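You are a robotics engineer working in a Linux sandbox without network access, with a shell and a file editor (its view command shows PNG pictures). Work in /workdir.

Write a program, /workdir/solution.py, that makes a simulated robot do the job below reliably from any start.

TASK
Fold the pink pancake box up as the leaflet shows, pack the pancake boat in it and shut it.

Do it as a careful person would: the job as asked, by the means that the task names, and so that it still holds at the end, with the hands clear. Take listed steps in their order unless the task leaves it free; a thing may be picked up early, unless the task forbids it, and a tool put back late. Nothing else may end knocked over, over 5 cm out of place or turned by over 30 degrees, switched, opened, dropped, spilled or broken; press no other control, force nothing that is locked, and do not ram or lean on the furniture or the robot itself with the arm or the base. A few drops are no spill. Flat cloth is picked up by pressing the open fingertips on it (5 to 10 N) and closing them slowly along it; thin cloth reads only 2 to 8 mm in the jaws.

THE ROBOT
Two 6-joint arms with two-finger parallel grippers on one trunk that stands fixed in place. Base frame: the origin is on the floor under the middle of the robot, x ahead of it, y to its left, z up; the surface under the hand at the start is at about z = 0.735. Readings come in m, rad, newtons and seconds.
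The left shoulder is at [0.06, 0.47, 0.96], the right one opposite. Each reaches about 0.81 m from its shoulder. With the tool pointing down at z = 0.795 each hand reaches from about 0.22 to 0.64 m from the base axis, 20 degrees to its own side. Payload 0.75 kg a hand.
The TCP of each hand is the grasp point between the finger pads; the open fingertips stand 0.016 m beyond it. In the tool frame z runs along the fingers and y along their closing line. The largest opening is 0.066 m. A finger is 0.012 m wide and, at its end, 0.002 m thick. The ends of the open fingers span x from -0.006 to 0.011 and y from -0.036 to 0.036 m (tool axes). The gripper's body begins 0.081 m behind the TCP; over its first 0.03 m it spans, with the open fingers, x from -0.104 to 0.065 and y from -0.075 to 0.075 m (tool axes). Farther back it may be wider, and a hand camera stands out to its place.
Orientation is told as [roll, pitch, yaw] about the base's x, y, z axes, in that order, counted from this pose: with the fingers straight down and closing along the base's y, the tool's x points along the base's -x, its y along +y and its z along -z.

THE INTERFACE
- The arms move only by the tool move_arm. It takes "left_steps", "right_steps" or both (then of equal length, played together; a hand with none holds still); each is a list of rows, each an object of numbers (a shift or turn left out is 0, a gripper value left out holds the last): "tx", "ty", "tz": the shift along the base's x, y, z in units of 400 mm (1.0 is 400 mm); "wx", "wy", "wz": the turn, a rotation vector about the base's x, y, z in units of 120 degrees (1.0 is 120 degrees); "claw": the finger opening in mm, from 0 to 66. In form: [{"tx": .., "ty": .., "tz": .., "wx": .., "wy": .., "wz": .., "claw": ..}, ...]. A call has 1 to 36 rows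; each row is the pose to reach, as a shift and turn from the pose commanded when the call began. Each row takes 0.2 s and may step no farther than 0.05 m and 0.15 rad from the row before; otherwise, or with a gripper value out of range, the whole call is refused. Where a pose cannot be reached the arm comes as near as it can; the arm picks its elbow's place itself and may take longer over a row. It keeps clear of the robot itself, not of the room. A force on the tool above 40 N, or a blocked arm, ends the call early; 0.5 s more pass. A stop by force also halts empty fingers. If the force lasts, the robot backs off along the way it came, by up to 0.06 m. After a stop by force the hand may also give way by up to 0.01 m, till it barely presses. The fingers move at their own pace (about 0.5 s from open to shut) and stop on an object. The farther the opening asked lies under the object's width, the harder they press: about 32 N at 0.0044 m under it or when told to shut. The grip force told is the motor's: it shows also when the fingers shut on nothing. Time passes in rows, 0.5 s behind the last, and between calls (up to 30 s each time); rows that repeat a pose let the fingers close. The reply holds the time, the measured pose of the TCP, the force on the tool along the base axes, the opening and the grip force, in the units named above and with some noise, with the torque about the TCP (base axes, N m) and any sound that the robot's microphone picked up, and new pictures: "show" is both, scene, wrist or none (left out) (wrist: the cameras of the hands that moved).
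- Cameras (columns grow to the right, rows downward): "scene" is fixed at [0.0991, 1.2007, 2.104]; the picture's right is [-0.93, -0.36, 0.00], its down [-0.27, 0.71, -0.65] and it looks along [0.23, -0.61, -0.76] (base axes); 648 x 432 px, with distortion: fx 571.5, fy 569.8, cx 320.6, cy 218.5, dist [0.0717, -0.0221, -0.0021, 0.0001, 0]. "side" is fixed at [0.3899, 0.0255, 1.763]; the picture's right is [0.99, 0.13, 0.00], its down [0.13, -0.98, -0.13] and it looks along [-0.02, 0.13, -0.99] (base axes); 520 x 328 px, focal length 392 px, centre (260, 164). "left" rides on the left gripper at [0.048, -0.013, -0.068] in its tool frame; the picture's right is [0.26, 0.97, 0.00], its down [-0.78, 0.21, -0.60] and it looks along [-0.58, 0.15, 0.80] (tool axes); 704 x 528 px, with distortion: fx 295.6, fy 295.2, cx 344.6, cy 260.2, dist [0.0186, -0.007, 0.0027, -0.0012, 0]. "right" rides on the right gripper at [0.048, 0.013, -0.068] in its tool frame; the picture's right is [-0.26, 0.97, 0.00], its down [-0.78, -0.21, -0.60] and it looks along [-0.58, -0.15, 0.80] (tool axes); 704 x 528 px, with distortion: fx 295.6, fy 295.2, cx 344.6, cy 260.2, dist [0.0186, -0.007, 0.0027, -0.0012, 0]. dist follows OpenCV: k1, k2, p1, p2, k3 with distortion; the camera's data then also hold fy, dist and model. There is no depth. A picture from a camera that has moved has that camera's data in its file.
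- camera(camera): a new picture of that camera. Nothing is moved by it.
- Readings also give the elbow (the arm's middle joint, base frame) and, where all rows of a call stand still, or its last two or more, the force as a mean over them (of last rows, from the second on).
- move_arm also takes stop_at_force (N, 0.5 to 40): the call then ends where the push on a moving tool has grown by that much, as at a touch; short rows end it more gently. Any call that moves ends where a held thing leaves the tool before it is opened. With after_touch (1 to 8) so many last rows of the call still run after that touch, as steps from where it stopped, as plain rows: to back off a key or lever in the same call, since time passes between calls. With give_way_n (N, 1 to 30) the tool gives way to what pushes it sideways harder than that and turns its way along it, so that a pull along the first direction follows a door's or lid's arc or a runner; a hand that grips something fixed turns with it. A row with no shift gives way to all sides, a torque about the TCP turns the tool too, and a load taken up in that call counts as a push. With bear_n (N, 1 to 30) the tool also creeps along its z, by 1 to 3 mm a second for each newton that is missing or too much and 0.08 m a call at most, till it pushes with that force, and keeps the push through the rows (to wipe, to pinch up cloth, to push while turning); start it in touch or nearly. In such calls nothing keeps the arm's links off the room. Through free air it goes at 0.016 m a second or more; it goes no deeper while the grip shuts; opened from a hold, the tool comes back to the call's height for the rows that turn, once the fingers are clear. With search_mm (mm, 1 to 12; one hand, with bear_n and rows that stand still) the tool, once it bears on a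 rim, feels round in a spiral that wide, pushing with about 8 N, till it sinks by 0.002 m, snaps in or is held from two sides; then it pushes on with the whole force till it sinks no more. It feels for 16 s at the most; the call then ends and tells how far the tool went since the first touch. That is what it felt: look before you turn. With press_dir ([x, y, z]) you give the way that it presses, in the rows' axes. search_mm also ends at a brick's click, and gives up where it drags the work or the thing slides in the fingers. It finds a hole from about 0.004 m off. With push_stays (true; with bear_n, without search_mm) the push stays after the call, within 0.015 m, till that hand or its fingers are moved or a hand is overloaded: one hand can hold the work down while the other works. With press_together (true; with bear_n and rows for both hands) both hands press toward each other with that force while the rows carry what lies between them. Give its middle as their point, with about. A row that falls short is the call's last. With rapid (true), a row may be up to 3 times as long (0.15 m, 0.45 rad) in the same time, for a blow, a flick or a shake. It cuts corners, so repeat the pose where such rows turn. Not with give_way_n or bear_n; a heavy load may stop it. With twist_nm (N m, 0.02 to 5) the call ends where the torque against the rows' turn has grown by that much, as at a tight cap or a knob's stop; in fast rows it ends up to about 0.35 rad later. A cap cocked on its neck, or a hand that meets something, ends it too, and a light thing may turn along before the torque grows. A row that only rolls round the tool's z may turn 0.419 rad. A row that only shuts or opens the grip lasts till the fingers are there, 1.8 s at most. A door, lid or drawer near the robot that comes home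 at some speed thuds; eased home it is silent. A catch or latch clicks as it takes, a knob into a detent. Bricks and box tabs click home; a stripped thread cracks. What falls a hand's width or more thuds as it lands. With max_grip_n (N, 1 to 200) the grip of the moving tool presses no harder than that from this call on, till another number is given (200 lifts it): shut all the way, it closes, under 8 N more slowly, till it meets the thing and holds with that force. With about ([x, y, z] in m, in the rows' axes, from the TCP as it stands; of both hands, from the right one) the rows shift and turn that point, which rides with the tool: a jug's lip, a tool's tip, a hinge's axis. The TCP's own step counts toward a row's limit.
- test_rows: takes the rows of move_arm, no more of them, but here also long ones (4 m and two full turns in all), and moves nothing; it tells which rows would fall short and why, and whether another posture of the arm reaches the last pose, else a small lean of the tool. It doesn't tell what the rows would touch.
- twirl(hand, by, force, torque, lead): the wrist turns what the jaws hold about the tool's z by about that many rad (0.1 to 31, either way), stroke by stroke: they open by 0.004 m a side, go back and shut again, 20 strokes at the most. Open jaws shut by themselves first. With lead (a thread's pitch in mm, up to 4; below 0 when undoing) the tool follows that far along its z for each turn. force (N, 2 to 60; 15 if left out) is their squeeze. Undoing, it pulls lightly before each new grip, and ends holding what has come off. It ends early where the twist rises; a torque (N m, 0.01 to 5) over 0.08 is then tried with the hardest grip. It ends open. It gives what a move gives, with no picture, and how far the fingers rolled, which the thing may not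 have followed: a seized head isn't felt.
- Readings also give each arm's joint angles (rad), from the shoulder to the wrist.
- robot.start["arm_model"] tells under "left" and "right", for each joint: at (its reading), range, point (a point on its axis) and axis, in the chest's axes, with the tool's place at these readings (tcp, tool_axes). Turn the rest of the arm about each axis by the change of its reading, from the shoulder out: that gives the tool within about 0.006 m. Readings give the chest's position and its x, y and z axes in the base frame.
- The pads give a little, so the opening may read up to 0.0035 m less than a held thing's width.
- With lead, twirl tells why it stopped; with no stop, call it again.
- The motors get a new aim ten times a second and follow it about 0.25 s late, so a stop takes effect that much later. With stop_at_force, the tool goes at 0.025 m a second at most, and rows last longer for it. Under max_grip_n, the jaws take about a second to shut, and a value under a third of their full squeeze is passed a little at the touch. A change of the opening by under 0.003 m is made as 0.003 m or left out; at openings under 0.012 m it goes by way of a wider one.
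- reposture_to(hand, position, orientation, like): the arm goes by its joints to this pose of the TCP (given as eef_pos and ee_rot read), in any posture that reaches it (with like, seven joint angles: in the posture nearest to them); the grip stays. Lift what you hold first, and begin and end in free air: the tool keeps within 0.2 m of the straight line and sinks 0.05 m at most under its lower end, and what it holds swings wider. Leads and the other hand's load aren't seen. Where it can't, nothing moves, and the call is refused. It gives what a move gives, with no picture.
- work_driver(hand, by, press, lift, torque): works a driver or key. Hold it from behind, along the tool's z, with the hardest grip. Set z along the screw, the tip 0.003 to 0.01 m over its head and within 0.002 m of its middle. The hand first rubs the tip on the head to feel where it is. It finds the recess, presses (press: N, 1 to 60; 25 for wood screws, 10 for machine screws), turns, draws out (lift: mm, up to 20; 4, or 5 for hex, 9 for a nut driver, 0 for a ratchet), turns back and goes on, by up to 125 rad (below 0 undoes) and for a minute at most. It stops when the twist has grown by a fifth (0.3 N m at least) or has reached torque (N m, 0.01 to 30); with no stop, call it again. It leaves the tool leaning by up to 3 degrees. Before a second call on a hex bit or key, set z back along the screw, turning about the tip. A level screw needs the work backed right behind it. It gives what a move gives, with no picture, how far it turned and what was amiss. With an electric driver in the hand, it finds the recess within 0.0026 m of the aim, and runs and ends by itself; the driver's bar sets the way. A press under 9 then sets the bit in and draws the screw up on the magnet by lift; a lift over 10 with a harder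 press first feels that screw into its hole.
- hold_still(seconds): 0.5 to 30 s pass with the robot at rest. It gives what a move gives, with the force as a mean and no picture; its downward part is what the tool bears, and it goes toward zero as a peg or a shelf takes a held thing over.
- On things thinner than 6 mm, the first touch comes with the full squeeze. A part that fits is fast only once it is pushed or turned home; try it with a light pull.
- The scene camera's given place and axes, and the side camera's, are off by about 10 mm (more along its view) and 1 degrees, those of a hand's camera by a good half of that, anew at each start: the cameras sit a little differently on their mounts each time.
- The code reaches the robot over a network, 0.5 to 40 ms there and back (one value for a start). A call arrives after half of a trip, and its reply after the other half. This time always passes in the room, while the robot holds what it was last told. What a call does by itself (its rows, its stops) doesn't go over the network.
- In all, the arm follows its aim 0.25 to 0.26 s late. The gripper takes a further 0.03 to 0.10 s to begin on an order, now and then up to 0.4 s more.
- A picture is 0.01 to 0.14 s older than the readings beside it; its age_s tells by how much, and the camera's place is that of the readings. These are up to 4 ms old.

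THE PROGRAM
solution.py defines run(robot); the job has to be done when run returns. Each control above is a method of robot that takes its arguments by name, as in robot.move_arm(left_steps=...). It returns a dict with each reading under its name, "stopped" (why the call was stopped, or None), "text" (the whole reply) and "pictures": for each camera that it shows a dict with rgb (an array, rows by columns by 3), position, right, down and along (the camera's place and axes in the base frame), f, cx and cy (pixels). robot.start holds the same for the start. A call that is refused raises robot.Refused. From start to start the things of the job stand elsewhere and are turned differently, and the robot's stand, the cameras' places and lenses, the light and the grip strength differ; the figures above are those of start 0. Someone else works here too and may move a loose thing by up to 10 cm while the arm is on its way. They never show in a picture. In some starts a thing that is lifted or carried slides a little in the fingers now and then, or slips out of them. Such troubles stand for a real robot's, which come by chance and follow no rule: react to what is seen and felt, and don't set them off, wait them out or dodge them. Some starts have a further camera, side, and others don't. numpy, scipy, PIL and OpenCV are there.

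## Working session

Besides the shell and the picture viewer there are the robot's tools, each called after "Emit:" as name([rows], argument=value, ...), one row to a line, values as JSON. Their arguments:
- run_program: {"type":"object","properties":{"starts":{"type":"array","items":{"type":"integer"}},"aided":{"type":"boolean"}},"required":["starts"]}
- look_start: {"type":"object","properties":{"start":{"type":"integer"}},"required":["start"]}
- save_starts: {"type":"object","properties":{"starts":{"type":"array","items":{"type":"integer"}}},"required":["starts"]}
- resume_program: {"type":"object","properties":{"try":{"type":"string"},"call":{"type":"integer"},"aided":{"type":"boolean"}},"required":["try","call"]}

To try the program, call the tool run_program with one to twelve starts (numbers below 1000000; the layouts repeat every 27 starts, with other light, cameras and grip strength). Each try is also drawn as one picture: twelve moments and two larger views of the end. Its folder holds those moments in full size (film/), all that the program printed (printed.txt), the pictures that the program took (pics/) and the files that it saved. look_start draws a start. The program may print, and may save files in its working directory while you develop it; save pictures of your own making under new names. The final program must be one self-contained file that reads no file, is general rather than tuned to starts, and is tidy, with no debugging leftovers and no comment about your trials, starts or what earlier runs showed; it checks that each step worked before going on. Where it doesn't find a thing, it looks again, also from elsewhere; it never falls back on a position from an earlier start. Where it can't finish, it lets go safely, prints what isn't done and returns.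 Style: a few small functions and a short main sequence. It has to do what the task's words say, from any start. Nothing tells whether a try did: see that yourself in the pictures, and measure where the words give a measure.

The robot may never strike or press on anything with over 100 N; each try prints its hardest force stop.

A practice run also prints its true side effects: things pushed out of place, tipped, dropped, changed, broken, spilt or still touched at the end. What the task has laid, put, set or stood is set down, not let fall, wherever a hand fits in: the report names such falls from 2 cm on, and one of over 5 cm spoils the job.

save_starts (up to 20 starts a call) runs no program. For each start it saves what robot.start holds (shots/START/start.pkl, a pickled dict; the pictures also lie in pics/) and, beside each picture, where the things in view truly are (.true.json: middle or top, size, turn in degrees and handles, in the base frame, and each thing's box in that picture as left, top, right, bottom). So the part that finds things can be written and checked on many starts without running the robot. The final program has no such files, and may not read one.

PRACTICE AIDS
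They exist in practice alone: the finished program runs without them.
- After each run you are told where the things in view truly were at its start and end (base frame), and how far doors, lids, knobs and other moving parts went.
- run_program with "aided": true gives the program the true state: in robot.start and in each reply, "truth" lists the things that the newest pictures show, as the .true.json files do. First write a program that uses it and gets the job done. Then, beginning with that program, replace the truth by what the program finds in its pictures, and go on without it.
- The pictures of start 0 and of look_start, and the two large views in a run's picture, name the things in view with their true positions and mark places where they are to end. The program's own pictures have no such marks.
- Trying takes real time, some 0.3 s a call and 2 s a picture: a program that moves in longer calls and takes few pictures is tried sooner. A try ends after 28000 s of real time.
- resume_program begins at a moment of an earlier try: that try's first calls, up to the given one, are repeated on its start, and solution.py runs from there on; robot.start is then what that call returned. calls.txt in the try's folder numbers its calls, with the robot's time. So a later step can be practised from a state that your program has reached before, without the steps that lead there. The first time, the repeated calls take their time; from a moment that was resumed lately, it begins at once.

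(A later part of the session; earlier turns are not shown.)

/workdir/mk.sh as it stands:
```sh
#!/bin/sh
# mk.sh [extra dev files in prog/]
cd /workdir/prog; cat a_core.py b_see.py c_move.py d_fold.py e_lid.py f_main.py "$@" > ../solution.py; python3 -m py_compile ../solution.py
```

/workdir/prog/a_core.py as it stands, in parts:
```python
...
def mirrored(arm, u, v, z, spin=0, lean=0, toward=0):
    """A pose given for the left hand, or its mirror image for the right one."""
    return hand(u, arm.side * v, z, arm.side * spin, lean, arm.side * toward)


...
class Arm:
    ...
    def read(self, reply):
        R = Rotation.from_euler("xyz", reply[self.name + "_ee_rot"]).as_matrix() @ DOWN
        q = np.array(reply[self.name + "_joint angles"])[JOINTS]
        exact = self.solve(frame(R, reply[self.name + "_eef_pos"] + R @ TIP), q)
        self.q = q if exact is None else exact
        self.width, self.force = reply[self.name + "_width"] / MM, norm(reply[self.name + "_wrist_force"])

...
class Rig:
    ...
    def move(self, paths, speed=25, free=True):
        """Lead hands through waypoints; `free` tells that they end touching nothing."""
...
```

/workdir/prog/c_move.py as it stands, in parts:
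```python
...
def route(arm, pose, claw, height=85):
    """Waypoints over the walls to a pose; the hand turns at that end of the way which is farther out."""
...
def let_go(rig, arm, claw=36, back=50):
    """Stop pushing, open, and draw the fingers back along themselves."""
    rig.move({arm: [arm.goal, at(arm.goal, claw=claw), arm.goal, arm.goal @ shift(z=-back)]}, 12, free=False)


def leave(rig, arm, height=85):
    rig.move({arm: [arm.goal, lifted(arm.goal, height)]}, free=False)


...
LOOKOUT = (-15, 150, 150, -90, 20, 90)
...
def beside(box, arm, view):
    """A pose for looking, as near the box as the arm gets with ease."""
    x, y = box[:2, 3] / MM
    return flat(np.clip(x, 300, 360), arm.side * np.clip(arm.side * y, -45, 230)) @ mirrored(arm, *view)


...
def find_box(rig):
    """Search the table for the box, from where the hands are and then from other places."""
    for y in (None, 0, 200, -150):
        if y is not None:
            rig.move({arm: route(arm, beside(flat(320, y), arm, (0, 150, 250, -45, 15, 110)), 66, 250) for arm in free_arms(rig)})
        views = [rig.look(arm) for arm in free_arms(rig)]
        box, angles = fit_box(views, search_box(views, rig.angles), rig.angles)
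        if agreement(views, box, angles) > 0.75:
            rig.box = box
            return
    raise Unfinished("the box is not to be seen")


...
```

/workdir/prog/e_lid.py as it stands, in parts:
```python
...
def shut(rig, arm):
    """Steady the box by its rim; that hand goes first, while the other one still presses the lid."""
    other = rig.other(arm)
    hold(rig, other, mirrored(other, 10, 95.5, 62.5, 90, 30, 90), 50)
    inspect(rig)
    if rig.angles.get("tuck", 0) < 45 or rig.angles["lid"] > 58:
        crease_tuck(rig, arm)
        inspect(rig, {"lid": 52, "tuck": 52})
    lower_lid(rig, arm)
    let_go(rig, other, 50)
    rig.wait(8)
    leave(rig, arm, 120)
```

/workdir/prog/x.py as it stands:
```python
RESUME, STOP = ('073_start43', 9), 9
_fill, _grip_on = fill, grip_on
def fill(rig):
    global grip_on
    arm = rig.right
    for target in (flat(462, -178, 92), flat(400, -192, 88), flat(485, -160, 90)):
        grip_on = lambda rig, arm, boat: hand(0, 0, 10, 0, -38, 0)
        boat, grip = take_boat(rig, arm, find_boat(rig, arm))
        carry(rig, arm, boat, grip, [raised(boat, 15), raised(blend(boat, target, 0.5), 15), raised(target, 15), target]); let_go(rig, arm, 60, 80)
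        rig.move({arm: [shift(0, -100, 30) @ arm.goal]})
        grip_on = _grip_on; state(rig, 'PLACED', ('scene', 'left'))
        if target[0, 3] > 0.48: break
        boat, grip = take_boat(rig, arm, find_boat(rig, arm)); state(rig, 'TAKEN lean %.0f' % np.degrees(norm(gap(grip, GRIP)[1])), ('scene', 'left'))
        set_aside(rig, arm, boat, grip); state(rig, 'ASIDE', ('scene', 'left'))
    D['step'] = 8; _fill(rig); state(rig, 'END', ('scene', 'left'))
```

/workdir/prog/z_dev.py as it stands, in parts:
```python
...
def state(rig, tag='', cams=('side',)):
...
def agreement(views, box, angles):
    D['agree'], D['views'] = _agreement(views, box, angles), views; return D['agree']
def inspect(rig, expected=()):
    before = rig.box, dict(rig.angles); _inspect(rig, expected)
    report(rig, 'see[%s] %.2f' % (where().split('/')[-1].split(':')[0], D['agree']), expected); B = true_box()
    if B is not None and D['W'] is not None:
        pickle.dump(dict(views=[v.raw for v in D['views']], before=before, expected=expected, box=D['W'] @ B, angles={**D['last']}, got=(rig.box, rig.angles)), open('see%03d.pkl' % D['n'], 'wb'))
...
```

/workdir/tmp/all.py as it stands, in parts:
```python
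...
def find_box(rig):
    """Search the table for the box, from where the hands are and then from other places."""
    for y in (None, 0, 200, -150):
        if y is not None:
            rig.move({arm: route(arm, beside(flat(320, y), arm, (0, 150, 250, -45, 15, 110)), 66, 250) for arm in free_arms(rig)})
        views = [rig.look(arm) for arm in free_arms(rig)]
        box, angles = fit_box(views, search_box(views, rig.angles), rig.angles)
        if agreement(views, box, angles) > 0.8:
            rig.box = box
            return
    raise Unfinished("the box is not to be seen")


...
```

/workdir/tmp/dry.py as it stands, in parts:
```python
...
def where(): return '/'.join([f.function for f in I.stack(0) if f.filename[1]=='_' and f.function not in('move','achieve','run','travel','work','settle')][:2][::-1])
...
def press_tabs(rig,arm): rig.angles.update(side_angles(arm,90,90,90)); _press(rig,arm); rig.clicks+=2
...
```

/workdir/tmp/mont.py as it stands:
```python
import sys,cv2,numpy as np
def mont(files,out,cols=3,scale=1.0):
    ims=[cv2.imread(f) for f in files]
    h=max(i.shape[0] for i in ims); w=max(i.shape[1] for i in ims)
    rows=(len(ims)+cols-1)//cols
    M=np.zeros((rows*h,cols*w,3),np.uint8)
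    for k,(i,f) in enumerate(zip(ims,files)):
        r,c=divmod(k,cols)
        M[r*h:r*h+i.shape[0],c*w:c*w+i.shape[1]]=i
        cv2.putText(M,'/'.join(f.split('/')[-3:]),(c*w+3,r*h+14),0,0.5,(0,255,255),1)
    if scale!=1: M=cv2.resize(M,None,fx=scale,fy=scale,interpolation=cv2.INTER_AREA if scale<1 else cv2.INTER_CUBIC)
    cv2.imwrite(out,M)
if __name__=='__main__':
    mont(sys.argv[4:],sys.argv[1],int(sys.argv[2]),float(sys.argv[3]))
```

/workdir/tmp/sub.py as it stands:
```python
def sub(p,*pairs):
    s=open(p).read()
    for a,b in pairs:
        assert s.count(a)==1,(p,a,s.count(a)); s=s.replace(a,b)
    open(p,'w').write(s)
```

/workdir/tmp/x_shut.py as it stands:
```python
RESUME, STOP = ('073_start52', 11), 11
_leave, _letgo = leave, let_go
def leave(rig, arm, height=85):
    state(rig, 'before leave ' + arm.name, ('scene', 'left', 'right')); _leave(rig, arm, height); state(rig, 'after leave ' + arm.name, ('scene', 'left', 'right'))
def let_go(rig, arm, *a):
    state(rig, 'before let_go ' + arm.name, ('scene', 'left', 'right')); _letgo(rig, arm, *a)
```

```bash
cd /workdir && grep -n repos runs/079_start207/calls.txt | awk '{printf "%s:%s ", $1,$2}'; echo; n=$(grep repos runs/079_start207/calls.txt | sed -n 3p | cut -d' ' -f1); sed -n "$((n-16)),$((n+2))p" runs/079_start207/calls.txt | awk '{printf "%s:%s:%s ", $1,$2,substr($4,1,4)}'; echo; grep -h STEP runs/073_start40/log.txt | tr '\n' ' '; grep -h "holds" runs/073*/log.txt | sed 's/.*holds//'
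python3 - <<'E'
exec(open('tmp/sub.py').read())
sub('prog/e_lid.py',("""    leave(rig, arm, 120)
""","""    leave(rig, arm, 120)
    rig.move({arm: route(arm, beside(rig.box, arm, LOOKOUT), 66)})
    press_tabs(rig, other)
"""),('"""Steady the box by its rim; that hand goes first, while the other one still presses the lid."""','"""Shut the lid while the other hand steadies the box by a rim; afterwards that rim is pressed home again."""'))
sub('prog/c_move.py',("""        if agreement(views, box, angles) > 0.75:
            rig.box, rig.angles""","""        if agreement(views, box, angles) > 0.8:
            rig.box, rig.angles"""))
E
: > prog/x.py; ./mk.sh z_dev.py; BOX=-30 python3 tmp/dry.py 0 2>&1 | tail -1
```

```text
1:1:0.8 2:2:1.6 179:179:426.4 180:180:427.1 
163:388.1:came 164:392.7:move 165:393.4:move 166:394.2:move 167:395.0:move 168:402.8:move 169:405.3:move 170:406.1:move 171:408.1:move 172:409.9:move 173:413.4:move 174:415.3:move 175:417.5:move 176:418.4:move 177:422.8:move 178:425.6:move 179:426.4:repo 180:427.1:repo 181:428.2:move 
#92 180s STEP 1 fold_back_ear #115 247s STEP 2 fold_back_ear #138 314s STEP 3 bend_back #155 365s STEP 4 fold_front #190 468s STEP 5 fold_front_ear #210 511s STEP 6 fold_front_ear #230 554s STEP 7 fold_side #284 715s STEP 8 fold_side #330 845s STEP 9 pack #356 893s STEP 10 tuck_wings #378 953s STEP 11 shut  16/28 16/25 16/22 19/24 16/16
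 16/24 16/22 16/22 13/26 16/23
 16/28 16/18 16/22 16/26 16/23
 13/25 16/24 16/19 19/24 16/23
 16/22 16/22 16/21 19/24 16/25
 16/29 16/28 16/24 16/25 16/20
 16/20 16/26 16/23 19/27 16/22
 13/26 16/24 16/22 19/25 16/22
 16/23 16/26 16/21 19/25 16/20
0 929s calibrate/survey l q5 14 ; calibrate/survey r q5 16 ; fold_tray/fold_front_ear l q5 15 ; fold_tray/fold_front_ear hands 8 Lhousing/Rhousing@[-103   -6  170]; fold_front_ear/let_go l q5 15 ; fold_tray/fold_front_ear r q5 15 ; fold_front_ear/let_go r q5 15 ; fold_side/roll_side r q5 16 ; fold_side/roll_side l q5 16 ; shut/lower_lid l stand 2 
```

```bash
cd /workdir && sed 's/073_start52/073_start43/' tmp/x_shut.py | head -1 > prog/x.py; cat >> prog/x.py <<'E'
_press = press_tabs
def press_tabs(rig, arm):
    state(rig, 'before press', ('scene', 'left', 'right')); _press(rig, arm); state(rig, 'after press', ('scene', 'left', 'right'))
E
./mk.sh z_dev.py x.py
```

```text
(no output)
```

Emit:
resume_program(try="073_start43", call=392, aided=true)

```text
start 43: the program ran to its end; ended at 1063 s after 50 calls; force stops 0; side effects: none; picture: runs/081_start43/film.png
truly, at the start (base frame, m): pink pancake box middle [0.315, 0.027, 0.736], turned -66.0 degrees; pancake boat middle [0.492, -0.247, 0.753], turned 1.0 degrees; pink pancake box inside top [0.319, 0.029, 0.738], turned -66.0 degrees; pink pancake box back wall middle [0.396, 0.063, 0.736], turned to -0.0 degrees (shut 90.0, open 0.0); pink pancake box left back ear middle [0.346, 0.173, 0.736], turned to 0.0 degrees (shut 90.0, open 0.0); pink pancake box left outer wall middle [0.264, 0.144, 0.736], turned to -0.0 degrees (shut 90.0, open 0.0); pink pancake box left wall top middle [0.251, 0.173, 0.736], turned to 0.0 degrees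 (shut 90.0, open 0.0); pink pancake box lid middle [0.475, 0.097, 0.736], turned to -0.0 degrees (shut 90.0, open 0.0); pink pancake box front wall middle [0.235, -0.008, 0.736], turned to 0.0 degrees (shut 90.0, open 0.0); pink pancake box left lid wing middle [0.432, 0.197, 0.736], turned to 0.0 degrees (shut 90.0, open 0.0); pink pancake box left front ear middle [0.187, 0.103, 0.736], turned to -0.0 degrees (shut 90.0, open 0.0); pink pancake box left inner wall middle [0.238, 0.203, 0.736], turned to 0.0 degrees (shut 90.0, open 0.0); pink pancake box right back ear middle [0.443, -0.049, 0.736], turned to 0.0 degrees (shut 90.0, open 0.0); pink pancake box right outer wall middle [0.367, -0.09, 0.736], turned to -0.0 degrees (shut 90.0, open 0.0); pink pancake box right lid wing middle [0.52, -0.001, 0.736], turned to 0.0 degrees (shut 90.0, open 0.0); pink pancake box right inner wall middle [0.392, -0.148, 0.736], turned to 0.0 degrees (shut 90.0, open 0.0)
truly, at the end (base frame, m): pink pancake box middle [0.374, 0.002, 0.736], turned -93.0 degrees; pancake boat middle [0.39, -0.001, 0.756], turned 86.0 degrees; pink pancake box inside top [0.378, 0.002, 0.738], turned -93.0 degrees; pink pancake box left wall top middle [0.38, 0.097, 0.795], turned to 88.6 degrees (shut 90.0, open 0.0); pink pancake box right wall top middle [0.369, -0.093, 0.795], turned to 88.8 degrees (shut 90.0, open 0.0); pink pancake box left lid wing middle [0.379, 0.089, 0.771], turned to 88.9 degrees (shut 90.0, open 0.0); pink pancake box right outer wall middle [0.369, -0.096, 0.766], turned to 89.6 degrees (shut 90.0, open 0.0); pink pancake box right lid wing middle [0.37, -0.086, 0.771], turned to 87.8 degrees (shut 90.0, open 0.0); pink pancake box left outer wall middle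 [0.38, 0.1, 0.766], turned to 89.5 degrees (shut 90.0, open 0.0); pink pancake box right inner wall middle [0.369, -0.09, 0.766], turned to 91.6 degrees (shut 90.0, open 0.0); pink pancake box left inner wall middle [0.379, 0.093, 0.766], turned to 90.7 degrees (shut 90.0, open 0.0); pink pancake box lid middle [0.375, 0.002, 0.792], turned to 90.9 degrees (shut 90.0, open 0.0); pink pancake box front wall middle [0.315, 0.005, 0.765], turned to 89.1 degrees (shut 90.0, open 0.0); pink pancake box tuck flap middle [0.318, 0.005, 0.765], turned to 88.7 degrees (shut 90.0, open 0.0); pink pancake box back wall middle [0.433, -0.001, 0.766], turned to 91.3 degrees (shut 90.0, open 0.0); leaflet middle [0.732, 0.157, 0.868], turned -72.0 degrees
truly, parts that move: pink pancake box back wall turns from 90 (shut) to 0 (open) degrees: -0 at the start, -0 to 91.3 on the way, 91.3 at the end; pink pancake box left back ear turns from 90 (shut) to 0 (open) degrees: 0 at the start, 0 to 89.5 on the way, 89.5 at the end; pink pancake box left outer wall turns from 90 (shut) to 0 (open) degrees: -0 at the start, -0 to 89.5 on the way, 89.5 at the end; pink pancake box left wall top turns from 90 (shut) to 0 (open) degrees: 0 at the start, 0 to 88.6 on the way, 88.6 at the end; pink pancake box lid turns from 90 (shut) to 0 (open) degrees: -0 at the start, -19.7 to 91 on the way, 90.9 at the end; pink pancake box front wall turns from 90 (shut) to 0 (open) degrees: 0 at the start, 0 to 89.5 on the way, 89.1 at the end; pink pancake box left lid wing turns from 90 (shut) to 0 (open) degrees: 0 at the start, -0.1 to 90.3 on the way, 88.9 at the end; pink pancake box left front ear turns from 90 (shut) to 0 (open) degrees: -0 at the start, -0 to 89.5 on the way, 89.5 at the end
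```

```bash
cd /workdir && cut -c1-260 runs/081_start43/log.txt
```

```text
#392 0s STEP 11 shut
#400 947s see[shut] 0.96 box 369,-8,-0.2 err -1.1,-2.5,-1.0 lid=65(63)
#411 986s see[shut] 0.97 box 372,-8,-1.0 err 0.1,-2.8,-0.7 lid=54(53) tuck=52(51)
#428 1034s before press moved 6,6,-2.7 t0 RR=88 RW=90 RG=89 RI=92 LR=89 lid=91 LG=89 LW=90 LI=91 b=91 tuck=89 f=89 |l [-28 149 152] e[2 -1 2] F[-4 3 0] w65.9 |r [8 -118 106] e[-2 -1 1] F[3 2 -1] w50.3
#439 1059s after press moved 6,6,-2.7 t0 |l [-26 147 152] e[3 -2 2] F[-1 1 1] w65.9 |r [-19 -142 90] e[1 -1 -1] F[5 7 -2] w0.0
#442 1063s see[achieve] 0.94 box 378,-3,-4.2 err 0.4,-0.6,-0.5 lid=89(91) tuck=90(89)
#442 1063s DONE holds 16/26
```

```bash
cd /workdir && python3 - <<'E'
exec(open('tmp/sub.py').read())
sub('prog/e_lid.py',("""    rig.move({arm: route(arm, beside(rig.box, arm, LOOKOUT), 66)})
    press_tabs""","""    inspect(rig, {"lid": 90, "tuck": 90})
    press_tabs"""),("mirrored(other, 10, 95.5, 62.5, 90, 30, 90), 50)","mirrored(other, 5, 93.5, 62.5, 90, 26, 90), 62)"),("let_go(rig, other, 50)","let_go(rig, other, 62)"))
E
cat >> prog/x.py <<'E'
_work = work
def work(rig, arm, *a):
    _work(rig, arm, *a)
    if 'lower_lid' in where(): state(rig, 'w', ('right',))
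E
./mk.sh z_dev.py; HANDS=25 BOX=-30 python3 tmp/dry.py 0 2>&1 | tail -1 | tr ';' '\n' | grep -E "shut|lower|crease"; ./mk.sh z_dev.py x.py
```

```text
 shut/lower_lid l stand 2 
```

Emit:
resume_program(try="073_start43", call=392, aided=true)

```text
start 43: the program ran to its end; ended at 1065 s after 55 calls; force stops 0; side effects: none; picture: runs/082_start43/film.png
truly, at the start (base frame, m): pink pancake box middle [0.315, 0.027, 0.736], turned -66.0 degrees; pancake boat middle [0.492, -0.247, 0.753], turned 1.0 degrees; pink pancake box inside top [0.319, 0.029, 0.738], turned -66.0 degrees; pink pancake box back wall middle [0.396, 0.063, 0.736], turned to -0.0 degrees (shut 90.0, open 0.0); pink pancake box left back ear middle [0.346, 0.173, 0.736], turned to 0.0 degrees (shut 90.0, open 0.0); pink pancake box left outer wall middle [0.264, 0.144, 0.736], turned to -0.0 degrees (shut 90.0, open 0.0); pink pancake box left wall top middle [0.251, 0.173, 0.736], turned to 0.0 degrees (shut 90.0, open 0.0); pink pancake box lid middle [0.475, 0.097, 0.736], turned to -0.0 degrees (shut 90.0, open 0.0); pink pancake box front wall middle [0.235, -0.008, 0.736], turned to 0.0 degrees (shut 90.0, open 0.0); pink pancake box left lid wing middle [0.432, 0.197, 0.736], turned to 0.0 degrees (shut 90.0, open 0.0); pink pancake box left front ear middle [0.187, 0.103, 0.736], turned to -0.0 degrees (shut 90.0, open 0.0); pink pancake box left inner wall middle [0.238, 0.203, 0.736], turned to 0.0 degrees (shut 90.0, open 0.0); pink pancake box right back ear middle [0.443, -0.049, 0.736], turned to 0.0 degrees (shut 90.0, open 0.0); pink pancake box right outer wall middle [0.367, -0.09, 0.736], turned to -0.0 degrees (shut 90.0, open 0.0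); pink pancake box right lid wing middle [0.52, -0.001, 0.736], turned to 0.0 degrees (shut 90.0, open 0.0); pink pancake box right inner wall middle [0.392, -0.148, 0.736], turned to 0.0 degrees (shut 90.0, open 0.0)
truly, at the end (base frame, m): pink pancake box middle [0.375, 0.005, 0.736], turned -94.0 degrees; pink pancake box right wall top middle [0.369, -0.09, 0.795], turned to 89.9 degrees (shut 90.0, open 0.0); pink pancake box left wall top middle [0.381, 0.1, 0.795], turned to 88.6 degrees (shut 90.0, open 0.0); pink pancake box right outer wall middle [0.369, -0.093, 0.766], turned to 89.6 degrees (shut 90.0, open 0.0); pink pancake box right lid wing middle [0.369, -0.082, 0.771], turned to 87.8 degrees (shut 90.0, open 0.0); pink pancake box right inner wall middle [0.369, -0.087, 0.766], turned to 90.5 degrees (shut 90.0, open 0.0); pink pancake box left lid wing middle [0.38, 0.092, 0.771], turned to 88.9 degrees (shut 90.0, open 0.0); pink pancake box left outer wall middle [0.381, 0.104, 0.766], turned to 89.5 degrees (shut 90.0, open 0.0); pink pancake box left inner wall middle [0.381, 0.096, 0.766], turned to 90.7 degrees (shut 90.0, open 0.0); pink pancake box lid middle [0.375, 0.005, 0.792], turned to 90.8 degrees (shut 90.0, open 0.0); pink pancake box front wall middle [0.316, 0.009, 0.765], turned to 89.1 degrees (shut 90.0, open 0.0); pink pancake box tuck flap middle [0.319, 0.009, 0.765], turned to 88.8 degrees (shut 90.0, open 0.0); pink pancake box back wall middle [0.433, 0.002, 0.766], turned to 91.3 degrees (shut 90.0, open 0.0); leaflet middle [0.732, 0.157, 0.868], turned -72.0 degrees; beater whisk middle [0.585, -0.461, 0.819], turned -90.0 degrees; wooden crank knob middle [0.46, -0.54, 0.753], turned -90.0 degrees
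truly, parts that move: pink pancake box back wall turns from 90 (shut) to 0 (open) degrees: -0 at the start, -0 to 91.3 on the way, 91.3 at the end; pink pancake box left back ear turns from 90 (shut) to 0 (open) degrees: 0 at the start, 0 to 0 on the way, 0 at the end; pink pancake box left outer wall turns from 90 (shut) to 0 (open) degrees: -0 at the start, -0 to 89.5 on the way, 89.5 at the end; pink pancake box left wall top turns from 90 (shut) to 0 (open) degrees: 0 at the start, 0 to 88.6 on the way, 88.6 at the end; pink pancake box lid turns from 90 (shut) to 0 (open) degrees: -0 at the start, -0 to 91 on the way, 90.8 at the end; pink pancake box front wall turns from 90 (shut) to 0 (open) degrees: 0 at the start, 0 to 89.5 on the way, 89.1 at the end; pink pancake box left lid wing turns from 90 (shut) to 0 (open) degrees: 0 at the start, 0 to 88.9 on the way, 88.9 at the end; pink pancake box left front ear turns from 90 (shut) to 0 (open) degrees: -0 at the start, -0 to -0 on the way, -0 at the end
```

```bash
cd /workdir && cut -c1-220 runs/082_start43/log.txt; P=runs/082_start43/pics; python3 tmp/mont.py tmp/a.png 2 0.7 $(ls $P/*_right.png | tail -10 | sed -n '1p;5p')
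```

```text
#392 0s STEP 11 shut
#400 948s see[shut] 0.96 box 368,-6,-0.4 err -1.8,-2.9,-0.7 lid=65(62)
#411 986s see[shut] 0.97 box 371,-6,-1.1 err -0.8,-2.5,-0.8 lid=53(52) tuck=53(52)
#417 999s w moved 4,5,-0.3 t0 RR=88 RG=88 tuck=108 RW=90 RI=92 lid=55 RfE=90 f=90 LG=88 LR=89 b=89 LW=90 RbE=90 |l [-21 2 109] e[3 2 0] F[-1 -4 1] w39.6 |r [7 -94 62] e[2 -1 -1] F[-1 -2 18] w62.9
#419 1003s w moved 8,7,-3.2 t0 tuck=148 |l [-8 4 106] e[4 4 -2] F[-2 0 5] w20.4 |r [7 -94 62] e[2 -1 -1] F[0 -2 21] w62.9
#422 1012s w moved 9,7,-3.7 t0 tuck=141 lid=73 |l [-20 4 77] e[8 4 0] F[-1 0 4] w24.1 |r [7 -94 62] e[2 -1 -1] F[-1 -3 18] w62.9
#424 1016s w moved 9,7,-3.2 t0 tuck=101 b=91 |l [-37 -1 81] e[5 -1 3] F[-4 7 4] w35.2 |r [8 -93 62] e[3 0 -1] F[0 0 20] w62.5
#426 1019s w moved 9,7,-3.2 t0 tuck=89 lid=91 |l [-53 5 55] e[4 5 -2] F[1 0 20] w59.9 |r [8 -93 62] e[3 0 -1] F[-1 -1 20] w62.5
#433 1042s see[shut] 0.94 box 378,-0,-4.7 err -0.3,-0.7,-0.4 lid=87(91) tuck=91(89)
#436 1042s before press moved 0,1,0.4 t0 LI=91 |l [-43 139 152] e[2 -2 2] F[-4 2 0] w65.9 |r [-21 -158 151] e[0 0 1] F[0 1 1] w65.9
#444 1060s after press RR=90 |l [-42 139 152] e[3 -2 2] F[-2 1 0] w65.9 |r [-21 -140 91] e[-1 1 0] F[4 8 -3] w0.0
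#447 1064s see[achieve] 0.94 box 378,0,-4.6 err -0.3,-0.4,-0.3 lid=88(91) tuck=89(89)
#447 1064s DONE holds 16/22
```

View /workdir/tmp/a.png

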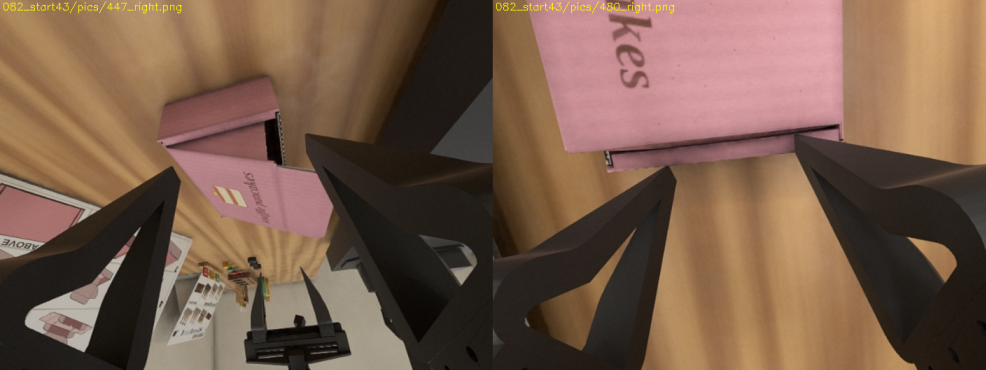

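```bash
cd /workdir && sed -i 's/mirrored(other, 5, 93.5, 62.5, 90, 26, 90)/mirrored(other, 5, 94.5, 62.5, 90, 26, 90)/' prog/e_lid.py; : > prog/x.py; ./mk.sh z_dev.py; BOX=-30 HANDS=0 python3 tmp/dry.py 0 2>&1 | tail -2 | head -1; ./mk.sh; cp solution.py keep/final_083.py; grep -c "DEV ONLY" solution.py; awk 'length>140' solution.py; sed -n '/^def shut/,/^# ----/p' solution.py
```

```text
The boat is packed and the box is shut.
0
def shut(rig, arm):
    """Shut the lid while the other hand steadies the box by a rim; afterwards that rim is pressed home again."""
    other = rig.other(arm)
    hold(rig, other, mirrored(other, 5, 94.5, 62.5, 90, 26, 90), 62)
    inspect(rig)
    if rig.angles.get("tuck", 0) < 45 or rig.angles["lid"] > 58:
        crease_tuck(rig, arm)
        inspect(rig, {"lid": 52, "tuck": 52})
    lower_lid(rig, arm)
    let_go(rig, other, 62)
    rig.wait(8)
    leave(rig, arm, 120)
    inspect(rig, {"lid": 90, "tuck": 90})
    press_tabs(rig, other)

# ---------------------------------------------------------------- the job
```

Emit:
run_program(starts=[210,211,212,213,214,215,216,217,218,219])

```text
start 210: the program ran to its end; ended at 1152 s after 458 calls; force stops 0; side effects: none; picture: runs/083_start210/film.png
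truly, at the start (base frame, m): pink pancake box middle [0.408, 0.269, 0.736], turned -60.0 degrees; pancake boat middle [0.573, -0.039, 0.753], turned -173.0 degrees; pink pancake box inside top [0.412, 0.271, 0.738], turned -60.0 degrees; beater jar middle [0.585, -0.495, 0.791], turned -90.0 degrees; pink pancake box left wall top middle [0.328, 0.407, 0.736], turned to 0.0 degrees (shut 90.0, open 0.0); pink pancake box left inner wall middle [0.312, 0.435, 0.736], turned to 0.0 degrees (shut 90.0, open 0.0); pink pancake box left outer wall middle [0.344, 0.379, 0.736], turned to -0.0 degrees (shut 90.0, open 0.0); pink pancake box left back ear middle [0.423, 0.417, 0.736], turned to 0.0 degrees (shut 90.0, open 0.0); wooden crank knob middle [0.56, -0.39, 0.753], turned -90.0 degrees; pink pancake box left front ear middle [0.273, 0.33, 0.736], turned to -0.0 degrees (shut 90.0, open 0.0); pink pancake box left lid wing middle [0.506, 0.45, 0.736], turned to 0.0 degrees (shut 90.0, open 0.0); pink pancake box back wall middle [0.485, 0.313, 0.736], turned to -0.0 degrees (shut 90.0, open 0.0); pink pancake box front wall middle [0.332, 0.225, 0.736], turned to 0.0 degrees (shut 90.0, open 0.0); pink pancake box lid middle [0.559, 0.356, 0.736], turned to -0.0 degrees (shut 90.0, open 0.0); beater whisk middle [0.685, -0.379, 0.819], turned -90.0 degrees; jar seal middle [0.723, -0.5, 0.741], turned -90.0 degrees
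truly, at the end (base frame, m): pink pancake box middle [0.358, 0.0, 0.736], turned -92.0 degrees; pancake boat middle [0.37, -0.001, 0.756], turned -92.0 degrees; pink pancake box inside top [0.362, 0.0, 0.738], turned -92.0 degrees; pink pancake box right wall top middle [0.356, -0.095, 0.795], turned to 90.0 degrees (shut 90.0, open 0.0); pink pancake box left wall top middle [0.361, 0.095, 0.795], turned to 88.6 degrees (shut 90.0, open 0.0); pink pancake box right lid wing middle [0.356, -0.088, 0.771], turned to 87.7 degrees (shut 90.0, open 0.0); pink pancake box right outer wall middle [0.355, -0.098, 0.766], turned to 89.6 degrees (shut 90.0, open 0.0); pink pancake box right front ear middle [0.322, -0.094, 0.765], turned to 89.7 degrees (shut 90.0, open 0.0); pink pancake box right inner wall middle [0.356, -0.092, 0.766], turned to 90.4 degrees (shut 90.0, open 0.0); pink pancake box left lid wing middle [0.36, 0.087, 0.771], turned to 88.9 degrees (shut 90.0, open 0.0); pink pancake box left outer wall middle [0.361, 0.099, 0.766], turned to 89.5 degrees (shut 90.0, open 0.0); pink pancake box left front ear middle [0.328, 0.096, 0.765], turned to 89.5 degrees (shut 90.0, open 0.0); pink pancake box left inner wall middle [0.361, 0.091, 0.766], turned to 90.7 degrees (shut 90.0, open 0.0); pink pancake box right back ear middle [0.388, -0.096, 0.764], turned to 89.7 degrees (shut 90.0, open 0.0); pink pancake box left back ear middle [0.393, 0.094, 0.764], turned to 89.5 degrees (shut 90.0, open 0.0); pink pancake box lid middle [0.358, 0.0, 0.793], turned to 90.7 degrees (shut 90.0, open 0.0)
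truly, parts that move: pink pancake box left wall top turns from 90 (shut) to 0 (open) degrees: 0 at the start, 0 to 98.2 on the way, 88.6 at the end; pink pancake box left inner wall turns from 90 (shut) to 0 (open) degrees: 0 at the start, 0 to 109.7 on the way, 90.7 at the end; pink pancake box left outer wall turns from 90 (shut) to 0 (open) degrees: -0 at the start, -0 to 90.8 on the way, 89.5 at the end; pink pancake box left back ear turns from 90 (shut) to 0 (open) degrees: 0 at the start, 0 to 172 on the way, 89.5 at the end; pink pancake box left front ear turns from 90 (shut) to 0 (open) degrees: -0 at the start, -76.8 to 169.5 on the way, 89.5 at the end; pink pancake box left lid wing turns from 90 (shut) to 0 (open) degrees: 0 at the start, -0.4 to 89.8 on the way, 88.9 at the end; pink pancake box back wall turns from 90 (shut) to 0 (open) degrees: -0 at the start, -0 to 91.3 on the way, 91.3 at the end; pink pancake box front wall turns from 90 (shut) to 0 (open) degrees: 0 at the start, 0 to 160.5 on the way, 89.2 at the end
The boat is packed and the box is shut.

start 211: the program ran to its end; ended at 1025 s after 416 calls; force stops 0; side effects: none; picture: runs/083_start211/film.png
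truly, at the start (base frame, m): pink pancake box middle [0.307, 0.089, 0.736], turned -94.0 degrees; pancake boat middle [0.501, -0.169, 0.753], turned -156.0 degrees; pink pancake box inside top [0.311, 0.089, 0.738], turned -94.0 degrees; pink pancake box left back ear middle [0.402, 0.204, 0.736], turned to 0.0 degrees (shut 90.0, open 0.0); pink pancake box left outer wall middle [0.316, 0.216, 0.736], turned to -0.0 degrees (shut 90.0, open 0.0); pink pancake box back wall middle [0.395, 0.083, 0.736], turned to -0.0 degrees (shut 90.0, open 0.0); pink pancake box left wall top middle [0.318, 0.248, 0.736], turned to 0.0 degrees (shut 90.0, open 0.0); pink pancake box left lid wing middle [0.49, 0.185, 0.736], turned to 0.0 degrees (shut 90.0, open 0.0); pink pancake box left inner wall middle [0.32, 0.28, 0.736], turned to 0.0 degrees (shut 90.0, open 0.0); pink pancake box right wall top middle [0.296, -0.071, 0.736], turned to 0.0 degrees (shut 90.0, open 0.0); pink pancake box right inner wall middle [0.294, -0.102, 0.736], turned to 0.0 degrees (shut 90.0, open 0.0); pink pancake box right outer wall middle [0.298, -0.038, 0.736], turned to -0.0 degrees (shut 90.0, open 0.0); pink pancake box right back ear middle [0.385, -0.038, 0.736], turned to 0.0 degrees (shut 90.0, open 0.0); pink pancake box lid middle [0.481, 0.077, 0.736], turned to -0.0 degrees (shut 90.0, open 0.0); pink pancake box left front ear middle [0.229, 0.216, 0.736], turned to -0.0 degrees (shut 90.0, open 0.0); pink pancake box front wall middle [0.22, 0.095, 0.736], turned to 0.0 degrees (shut 90.0, open 0.0)
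truly, at the end (base frame, m): pink pancake box middle [0.363, 0.002, 0.736], turned -90.0 degrees; pancake boat middle [0.374, -0.002, 0.756], turned -90.0 degrees; pink pancake box inside top [0.367, 0.002, 0.738], turned -90.0 degrees; pink pancake box right wall top middle [0.363, -0.093, 0.794], turned to 90.6 degrees (shut 90.0, open 0.0); pink pancake box left wall top middle [0.363, 0.097, 0.795], turned to 89.7 degrees (shut 90.0, open 0.0); pink pancake box right lid wing middle [0.363, -0.086, 0.771], turned to 87.7 degrees (shut 90.0, open 0.0); pink pancake box right outer wall middle [0.363, -0.097, 0.766], turned to 89.6 degrees (shut 90.0, open 0.0); pink pancake box left lid wing middle [0.363, 0.089, 0.771], turned to 88.9 degrees (shut 90.0, open 0.0); pink pancake box left outer wall middle [0.363, 0.1, 0.766], turned to 89.5 degrees (shut 90.0, open 0.0); pink pancake box right front ear middle [0.33, -0.093, 0.765], turned to 89.9 degrees (shut 90.0, open 0.0); pink pancake box left front ear middle [0.33, 0.097, 0.765], turned to 89.5 degrees (shut 90.0, open 0.0); pink pancake box right inner wall middle [0.363, -0.09, 0.766], turned to 89.8 degrees (shut 90.0, open 0.0); pink pancake box left inner wall middle [0.363, 0.093, 0.766], turned to 89.6 degrees (shut 90.0, open 0.0); pink pancake box right back ear middle [0.395, -0.093, 0.764], turned to 90.0 degrees (shut 90.0, open 0.0); pink pancake box left back ear middle [0.396, 0.097, 0.764], turned to 89.5 degrees (shut 90.0, open 0.0); pink pancake box lid middle [0.363, 0.002, 0.793], turned to 90.6 degrees (shut 90.0, open 0.0)
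truly, parts that move: pink pancake box left back ear turns from 90 (shut) to 0 (open) degrees: 0 at the start, 0 to 172 on the way, 89.5 at the end; pink pancake box left outer wall turns from 90 (shut) to 0 (open) degrees: -0 at the start, -0 to 90.7 on the way, 89.5 at the end; pink pancake box back wall turns from 90 (shut) to 0 (open) degrees: -0 at the start, -0 to 91.3 on the way, 91.3 at the end; pink pancake box left wall top turns from 90 (shut) to 0 (open) degrees: 0 at the start, 0 to 98.7 on the way, 89.7 at the end; pink pancake box left lid wing turns from 90 (shut) to 0 (open) degrees: 0 at the start, 0 to 90.1 on the way, 88.9 at the end; pink pancake box left inner wall turns from 90 (shut) to 0 (open) degrees: 0 at the start, 0 to 104.3 on the way, 89.6 at the end; pink pancake box right wall top turns from 90 (shut) to 0 (open) degrees: 0 at the start, -1.4 to 98.1 on the way, 90.6 at the end; pink pancake box right inner wall turns from 90 (shut) to 0 (open) degrees: 0 at the start, 0 to 106.5 on the way, 89.8 at the end
The boat is packed and the box is shut.

start 212: the program ran to its end; ended at 1057 s after 431 calls; force stops 0; side effects: none; picture: runs/083_start212/film.png
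truly, at the start (base frame, m): pink pancake box middle [0.34, 0.016, 0.736], turned -98.0 degrees; pancake boat middle [0.513, -0.234, 0.753], turned -32.0 degrees; pink pancake box inside top [0.344, 0.015, 0.738], turned -98.0 degrees; pink pancake box right inner wall middle [0.312, -0.174, 0.736], turned to 0.0 degrees (shut 90.0, open 0.0); pink pancake box right wall top middle [0.316, -0.142, 0.736], turned to 0.0 degrees (shut 90.0, open 0.0); pink pancake box right back ear middle [0.408, -0.117, 0.736], turned to 0.0 degrees (shut 90.0, open 0.0); pink pancake box right outer wall middle [0.321, -0.11, 0.736], turned to -0.0 degrees (shut 90.0, open 0.0); pink pancake box right lid wing middle [0.498, -0.117, 0.736], turned to 0.0 degrees (shut 90.0, open 0.0); pink pancake box right front ear middle [0.236, -0.091, 0.736], turned to -0.0 degrees (shut 90.0, open 0.0); pink pancake box front wall middle [0.253, 0.029, 0.736], turned to 0.0 degrees (shut 90.0, open 0.0); pink pancake box left front ear middle [0.272, 0.148, 0.736], turned to -0.0 degrees (shut 90.0, open 0.0); pink pancake box back wall middle [0.427, 0.003, 0.736], turned to -0.0 degrees (shut 90.0, open 0.0); pink pancake box left outer wall middle [0.359, 0.142, 0.736], turned to -0.0 degrees (shut 90.0, open 0.0); pink pancake box left wall top middle [0.363, 0.174, 0.736], turned to 0.0 degrees (shut 90.0, open 0.0); pink pancake box lid middle [0.513, -0.01, 0.736], turned to -0.0 degrees (shut 90.0, open 0.0); pink pancake box left inner wall middle [0.368, 0.205, 0.736], turned to 0.0 degrees (shut 90.0, open 0.0)
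truly, at the end (base frame, m): pink pancake box middle [0.373, 0.001, 0.736], turned -94.0 degrees; pancake boat middle [0.385, -0.001, 0.756], turned -95.0 degrees; pink pancake box inside top [0.377, 0.0, 0.738], turned -94.0 degrees; pink pancake box right wall top middle [0.366, -0.094, 0.795], turned to 90.3 degrees (shut 90.0, open 0.0); pink pancake box left wall top middle [0.38, 0.096, 0.795], turned to 89.9 degrees (shut 90.0, open 0.0); pink pancake box left front ear middle [0.346, 0.098, 0.765], turned to 89.5 degrees (shut 90.0, open 0.0); pink pancake box right lid wing middle [0.367, -0.087, 0.771], turned to 87.8 degrees (shut 90.0, open 0.0); pink pancake box right outer wall middle [0.366, -0.098, 0.766], turned to 89.6 degrees (shut 90.0, open 0.0); pink pancake box left lid wing middle [0.379, 0.088, 0.771], turned to 88.9 degrees (shut 90.0, open 0.0); pink pancake box left outer wall middle [0.38, 0.099, 0.766], turned to 89.5 degrees (shut 90.0, open 0.0); pink pancake box right inner wall middle [0.367, -0.091, 0.766], turned to 90.1 degrees (shut 90.0, open 0.0); pink pancake box right front ear middle [0.333, -0.092, 0.765], turned to 89.9 degrees (shut 90.0, open 0.0); pink pancake box left inner wall middle [0.379, 0.092, 0.766], turned to 89.4 degrees (shut 90.0, open 0.0); pink pancake box right back ear middle [0.399, -0.096, 0.764], turned to 89.9 degrees (shut 90.0, open 0.0); pink pancake box left back ear middle [0.412, 0.093, 0.764], turned to 89.5 degrees (shut 90.0, open 0.0); pink pancake box lid middle [0.373, 0.001, 0.793], turned to 90.7 degrees (shut 90.0, open 0.0)
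truly, parts that move: pink pancake box right inner wall turns from 90 (shut) to 0 (open) degrees: 0 at the start, 0 to 103.2 on the way, 90.1 at the end; pink pancake box right wall top turns from 90 (shut) to 0 (open) degrees: 0 at the start, 0 to 96.1 on the way, 90.3 at the end; pink pancake box right back ear turns from 90 (shut) to 0 (open) degrees: 0 at the start, 0 to 172 on the way, 89.9 at the end; pink pancake box right outer wall turns from 90 (shut) to 0 (open) degrees: -0 at the start, -0.2 to 91.1 on the way, 89.6 at the end; pink pancake box right lid wing turns from 90 (shut) to 0 (open) degrees: 0 at the start, -1.4 to 90.2 on the way, 87.8 at the end; pink pancake box right front ear turns from 90 (shut) to 0 (open) degrees: -0 at the start, -70.4 to 172 on the way, 89.9 at the end; pink pancake box front wall turns from 90 (shut) to 0 (open) degrees: 0 at the start, 0 to 158.5 on the way, 89.1 at the end; pink pancake box left front ear turns from 90 (shut) to 0 (open) degrees: -0 at the start, -70.4 to 171.1 on the way, 89.5 at the end
The boat is packed and the box is shut.

start 213: the program ran to its end; ended at 588 s after 260 calls; force stops 0; side effects: none; picture: runs/083_start213/film.png
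truly, at the start (base frame, m): pink pancake box middle [0.324, 0.067, 0.736], turned -84.0 degrees; pancake boat middle [0.491, -0.21, 0.753], turned 121.0 degrees; pink pancake box inside top [0.328, 0.068, 0.738], turned -84.0 degrees; pink pancake box back wall middle [0.411, 0.076, 0.736], turned to -0.0 degrees (shut 90.0, open 0.0); pink pancake box left outer wall middle [0.31, 0.194, 0.736], turned to -0.0 degrees (shut 90.0, open 0.0); pink pancake box front wall middle [0.236, 0.058, 0.736], turned to 0.0 degrees (shut 90.0, open 0.0); pink pancake box left back ear middle [0.397, 0.197, 0.736], turned to 0.0 degrees (shut 90.0, open 0.0); pink pancake box left wall top middle [0.307, 0.226, 0.736], turned to 0.0 degrees (shut 90.0, open 0.0); pink pancake box left front ear middle [0.225, 0.178, 0.736], turned to -0.0 degrees (shut 90.0, open 0.0); pink pancake box left inner wall middle [0.303, 0.258, 0.736], turned to 0.0 degrees (shut 90.0, open 0.0); pink pancake box right outer wall middle [0.337, -0.06, 0.736], turned to -0.0 degrees (shut 90.0, open 0.0); pink pancake box lid middle [0.497, 0.086, 0.736], turned to -0.0 degrees (shut 90.0, open 0.0); pink pancake box right back ear middle [0.423, -0.044, 0.736], turned to 0.0 degrees (shut 90.0, open 0.0); pink pancake box left lid wing middle [0.487, 0.193, 0.736], turned to 0.0 degrees (shut 90.0, open 0.0); pink pancake box right front ear middle [0.25, -0.062, 0.736], turned to -0.0 degrees (shut 90.0, open 0.0); pink pancake box right wall top middle [0.34, -0.092, 0.736], turned to 0.0 degrees (shut 90.0, open 0.0)
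truly, at the end (base frame, m): pink pancake box middle [0.362, -0.008, 0.737], turned -91.0 degrees; pancake boat middle [0.465, -0.266, 0.753], turned 89.0 degrees; pink pancake box inside top [0.366, -0.008, 0.738], turned -91.0 degrees; pink pancake box right front ear middle [0.323, -0.098, 0.768], turned to 100.8 degrees (shut 90.0, open 0.0); pink pancake box left front ear middle [0.326, 0.082, 0.768], turned to 101.1 degrees (shut 90.0, open 0.0); pink pancake box right wall top middle [0.36, -0.168, 0.737], turned to 0.1 degrees (shut 90.0, open 0.0); pink pancake box left back ear middle [0.435, 0.086, 0.773], turned to 88.9 degrees (shut 90.0, open 0.0); pink pancake box right inner wall middle [0.359, -0.2, 0.737], turned to -0.0 degrees (shut 90.0, open 0.0); pink pancake box left wall top middle [0.365, 0.152, 0.737], turned to 0.1 degrees (shut 90.0, open 0.0); pink pancake box right back ear middle [0.432, -0.099, 0.772], turned to 102.5 degrees (shut 90.0, open 0.0); pink pancake box left inner wall middle [0.366, 0.183, 0.737], turned to -0.0 degrees (shut 90.0, open 0.0); pink pancake box right outer wall middle [0.36, -0.136, 0.737], turned to 0.1 degrees (shut 90.0, open 0.0); pink pancake box left outer wall middle [0.365, 0.119, 0.737], turned to -0.0 degrees (shut 90.0, open 0.0); pink pancake box right lid wing middle [0.523, -0.119, 0.791], turned to -1.3 degrees (shut 90.0, open 0.0); pink pancake box left lid wing middle [0.526, 0.097, 0.791], turned to 0.1 degrees (shut 90.0, open 0.0); pink pancake box front wall middle [0.299, -0.007, 0.765], turned to 81.7 degrees (shut 90.0, open 0.0)
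truly, parts that move: pink pancake box back wall turns from 90 (shut) to 0 (open) degrees: -0 at the start, -0 to 67.6 on the way, 28.2 at the end; pink pancake box left outer wall turns from 90 (shut) to 0 (open) degrees: -0 at the start, -0 to 0.9 on the way, -0 at the end; pink pancake box front wall turns from 90 (shut) to 0 (open) degrees: 0 at the start, 0 to 160.5 on the way, 81.7 at the end; pink pancake box left back ear turns from 90 (shut) to 0 (open) degrees: 0 at the start, 0 to 172 on the way, 88.9 at the end; pink pancake box left wall top turns from 90 (shut) to 0 (open) degrees: 0 at the start, 0 to 0.1 on the way, 0.1 at the end; pink pancake box left front ear turns from 90 (shut) to 0 (open) degrees: -0 at the start, -76.7 to 170.2 on the way, 101.1 at the end; pink pancake box left inner wall turns from 90 (shut) to 0 (open) degrees: 0 at the start, 0 to 0 on the way, -0 at the end; pink pancake box right outer wall turns from 90 (shut) to 0 (open) degrees: -0 at the start, -0 to 0.9 on the way, 0.1 at the end
Letting go: the left hand finds no way to [0.435 0.088 0.051]
Letting go: the left hand finds no way to [0.435 0.088 0.051]
Letting go: the left hand finds no way to [0.435 0.088 0.051]
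Not done: fold tray, fill, close
Letting go: fold side failed three times

start 214: the program ran to its end; ended at 1071 s after 426 calls; force stops 0; side effects: none; picture: runs/083_start214/film.png
truly, at the start (base frame, m): pink pancake box middle [0.312, -0.05, 0.736], turned -86.0 degrees; pancake boat middle [0.461, -0.304, 0.753], turned -78.0 degrees; pink pancake box inside top [0.316, -0.049, 0.738], turned -86.0 degrees; pink pancake box left back ear middle [0.389, 0.078, 0.736], turned to 0.0 degrees (shut 90.0, open 0.0); pink pancake box left outer wall middle [0.302, 0.078, 0.736], turned to -0.0 degrees (shut 90.0, open 0.0); pink pancake box back wall middle [0.4, -0.043, 0.736], turned to -0.0 degrees (shut 90.0, open 0.0); pink pancake box left wall top middle [0.3, 0.11, 0.736], turned to 0.0 degrees (shut 90.0, open 0.0); pink pancake box left inner wall middle [0.298, 0.142, 0.736], turned to 0.0 degrees (shut 90.0, open 0.0); pink pancake box left lid wing middle [0.479, 0.072, 0.736], turned to 0.0 degrees (shut 90.0, open 0.0); pink pancake box left front ear middle [0.216, 0.065, 0.736], turned to -0.0 degrees (shut 90.0, open 0.0); pink pancake box lid middle [0.486, -0.037, 0.736], turned to -0.0 degrees (shut 90.0, open 0.0); pink pancake box front wall middle [0.224, -0.056, 0.736], turned to 0.0 degrees (shut 90.0, open 0.0); pink pancake box right back ear middle [0.407, -0.164, 0.736], turned to 0.0 degrees (shut 90.0, open 0.0); pink pancake box right outer wall middle [0.322, -0.177, 0.736], turned to -0.0 degrees (shut 90.0, open 0.0); pink pancake box tuck flap middle [0.568, -0.03, 0.736], turned to -0.0 degrees (shut 90.0, open 0.0); pink pancake box right lid wing middle [0.495, -0.144, 0.736], turned to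 0.0 degrees (shut 90.0, open 0.0)
truly, at the end (base frame, m): pink pancake box middle [0.385, -0.002, 0.736], turned -94.0 degrees; pancake boat middle [0.396, -0.006, 0.756], turned -95.0 degrees; pink pancake box inside top [0.389, -0.002, 0.738], turned -94.0 degrees; pink pancake box right wall top middle [0.379, -0.097, 0.795], turned to 90.2 degrees (shut 90.0, open 0.0); pink pancake box left wall top middle [0.391, 0.093, 0.795], turned to 89.4 degrees (shut 90.0, open 0.0); pink pancake box right lid wing middle [0.379, -0.09, 0.771], turned to 87.7 degrees (shut 90.0, open 0.0); pink pancake box right outer wall middle [0.379, -0.1, 0.766], turned to 89.6 degrees (shut 90.0, open 0.0); pink pancake box left front ear middle [0.358, 0.095, 0.765], turned to 89.5 degrees (shut 90.0, open 0.0); pink pancake box right front ear middle [0.346, -0.094, 0.765], turned to 90.0 degrees (shut 90.0, open 0.0); pink pancake box right inner wall middle [0.379, -0.094, 0.766], turned to 90.2 degrees (shut 90.0, open 0.0); pink pancake box left lid wing middle [0.391, 0.085, 0.771], turned to 88.9 degrees (shut 90.0, open 0.0); pink pancake box left outer wall middle [0.392, 0.096, 0.766], turned to 89.5 degrees (shut 90.0, open 0.0); pink pancake box left inner wall middle [0.391, 0.089, 0.766], turned to 89.9 degrees (shut 90.0, open 0.0); pink pancake box right back ear middle [0.411, -0.099, 0.764], turned to 90.0 degrees (shut 90.0, open 0.0); pink pancake box left back ear middle [0.424, 0.091, 0.764], turned to 89.5 degrees (shut 90.0, open 0.0); pink pancake box lid middle [0.386, -0.002, 0.792], turned to 90.9 degrees (shut 90.0, open 0.0)
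truly, parts that move: pink pancake box left back ear turns from 90 (shut) to 0 (open) degrees: 0 at the start, 0 to 172 on the way, 89.5 at the end; pink pancake box left outer wall turns from 90 (shut) to 0 (open) degrees: -0 at the start, -0 to 90.8 on the way, 89.5 at the end; pink pancake box back wall turns from 90 (shut) to 0 (open) degrees: -0 at the start, -0 to 91.3 on the way, 91.3 at the end; pink pancake box left wall top turns from 90 (shut) to 0 (open) degrees: 0 at the start, 0 to 98.8 on the way, 89.4 at the end; pink pancake box left inner wall turns from 90 (shut) to 0 (open) degrees: 0 at the start, 0 to 110.2 on the way, 89.9 at the end; pink pancake box left lid wing turns from 90 (shut) to 0 (open) degrees: 0 at the start, 0 to 90.6 on the way, 88.9 at the end; pink pancake box left front ear turns from 90 (shut) to 0 (open) degrees: -0 at the start, -77.9 to 171.4 on the way, 89.5 at the end; pink pancake box lid turns from 90 (shut) to 0 (open) degrees: -0 at the start, -35 to 91.1 on the way, 90.9 at the end
The boat is packed and the box is shut.

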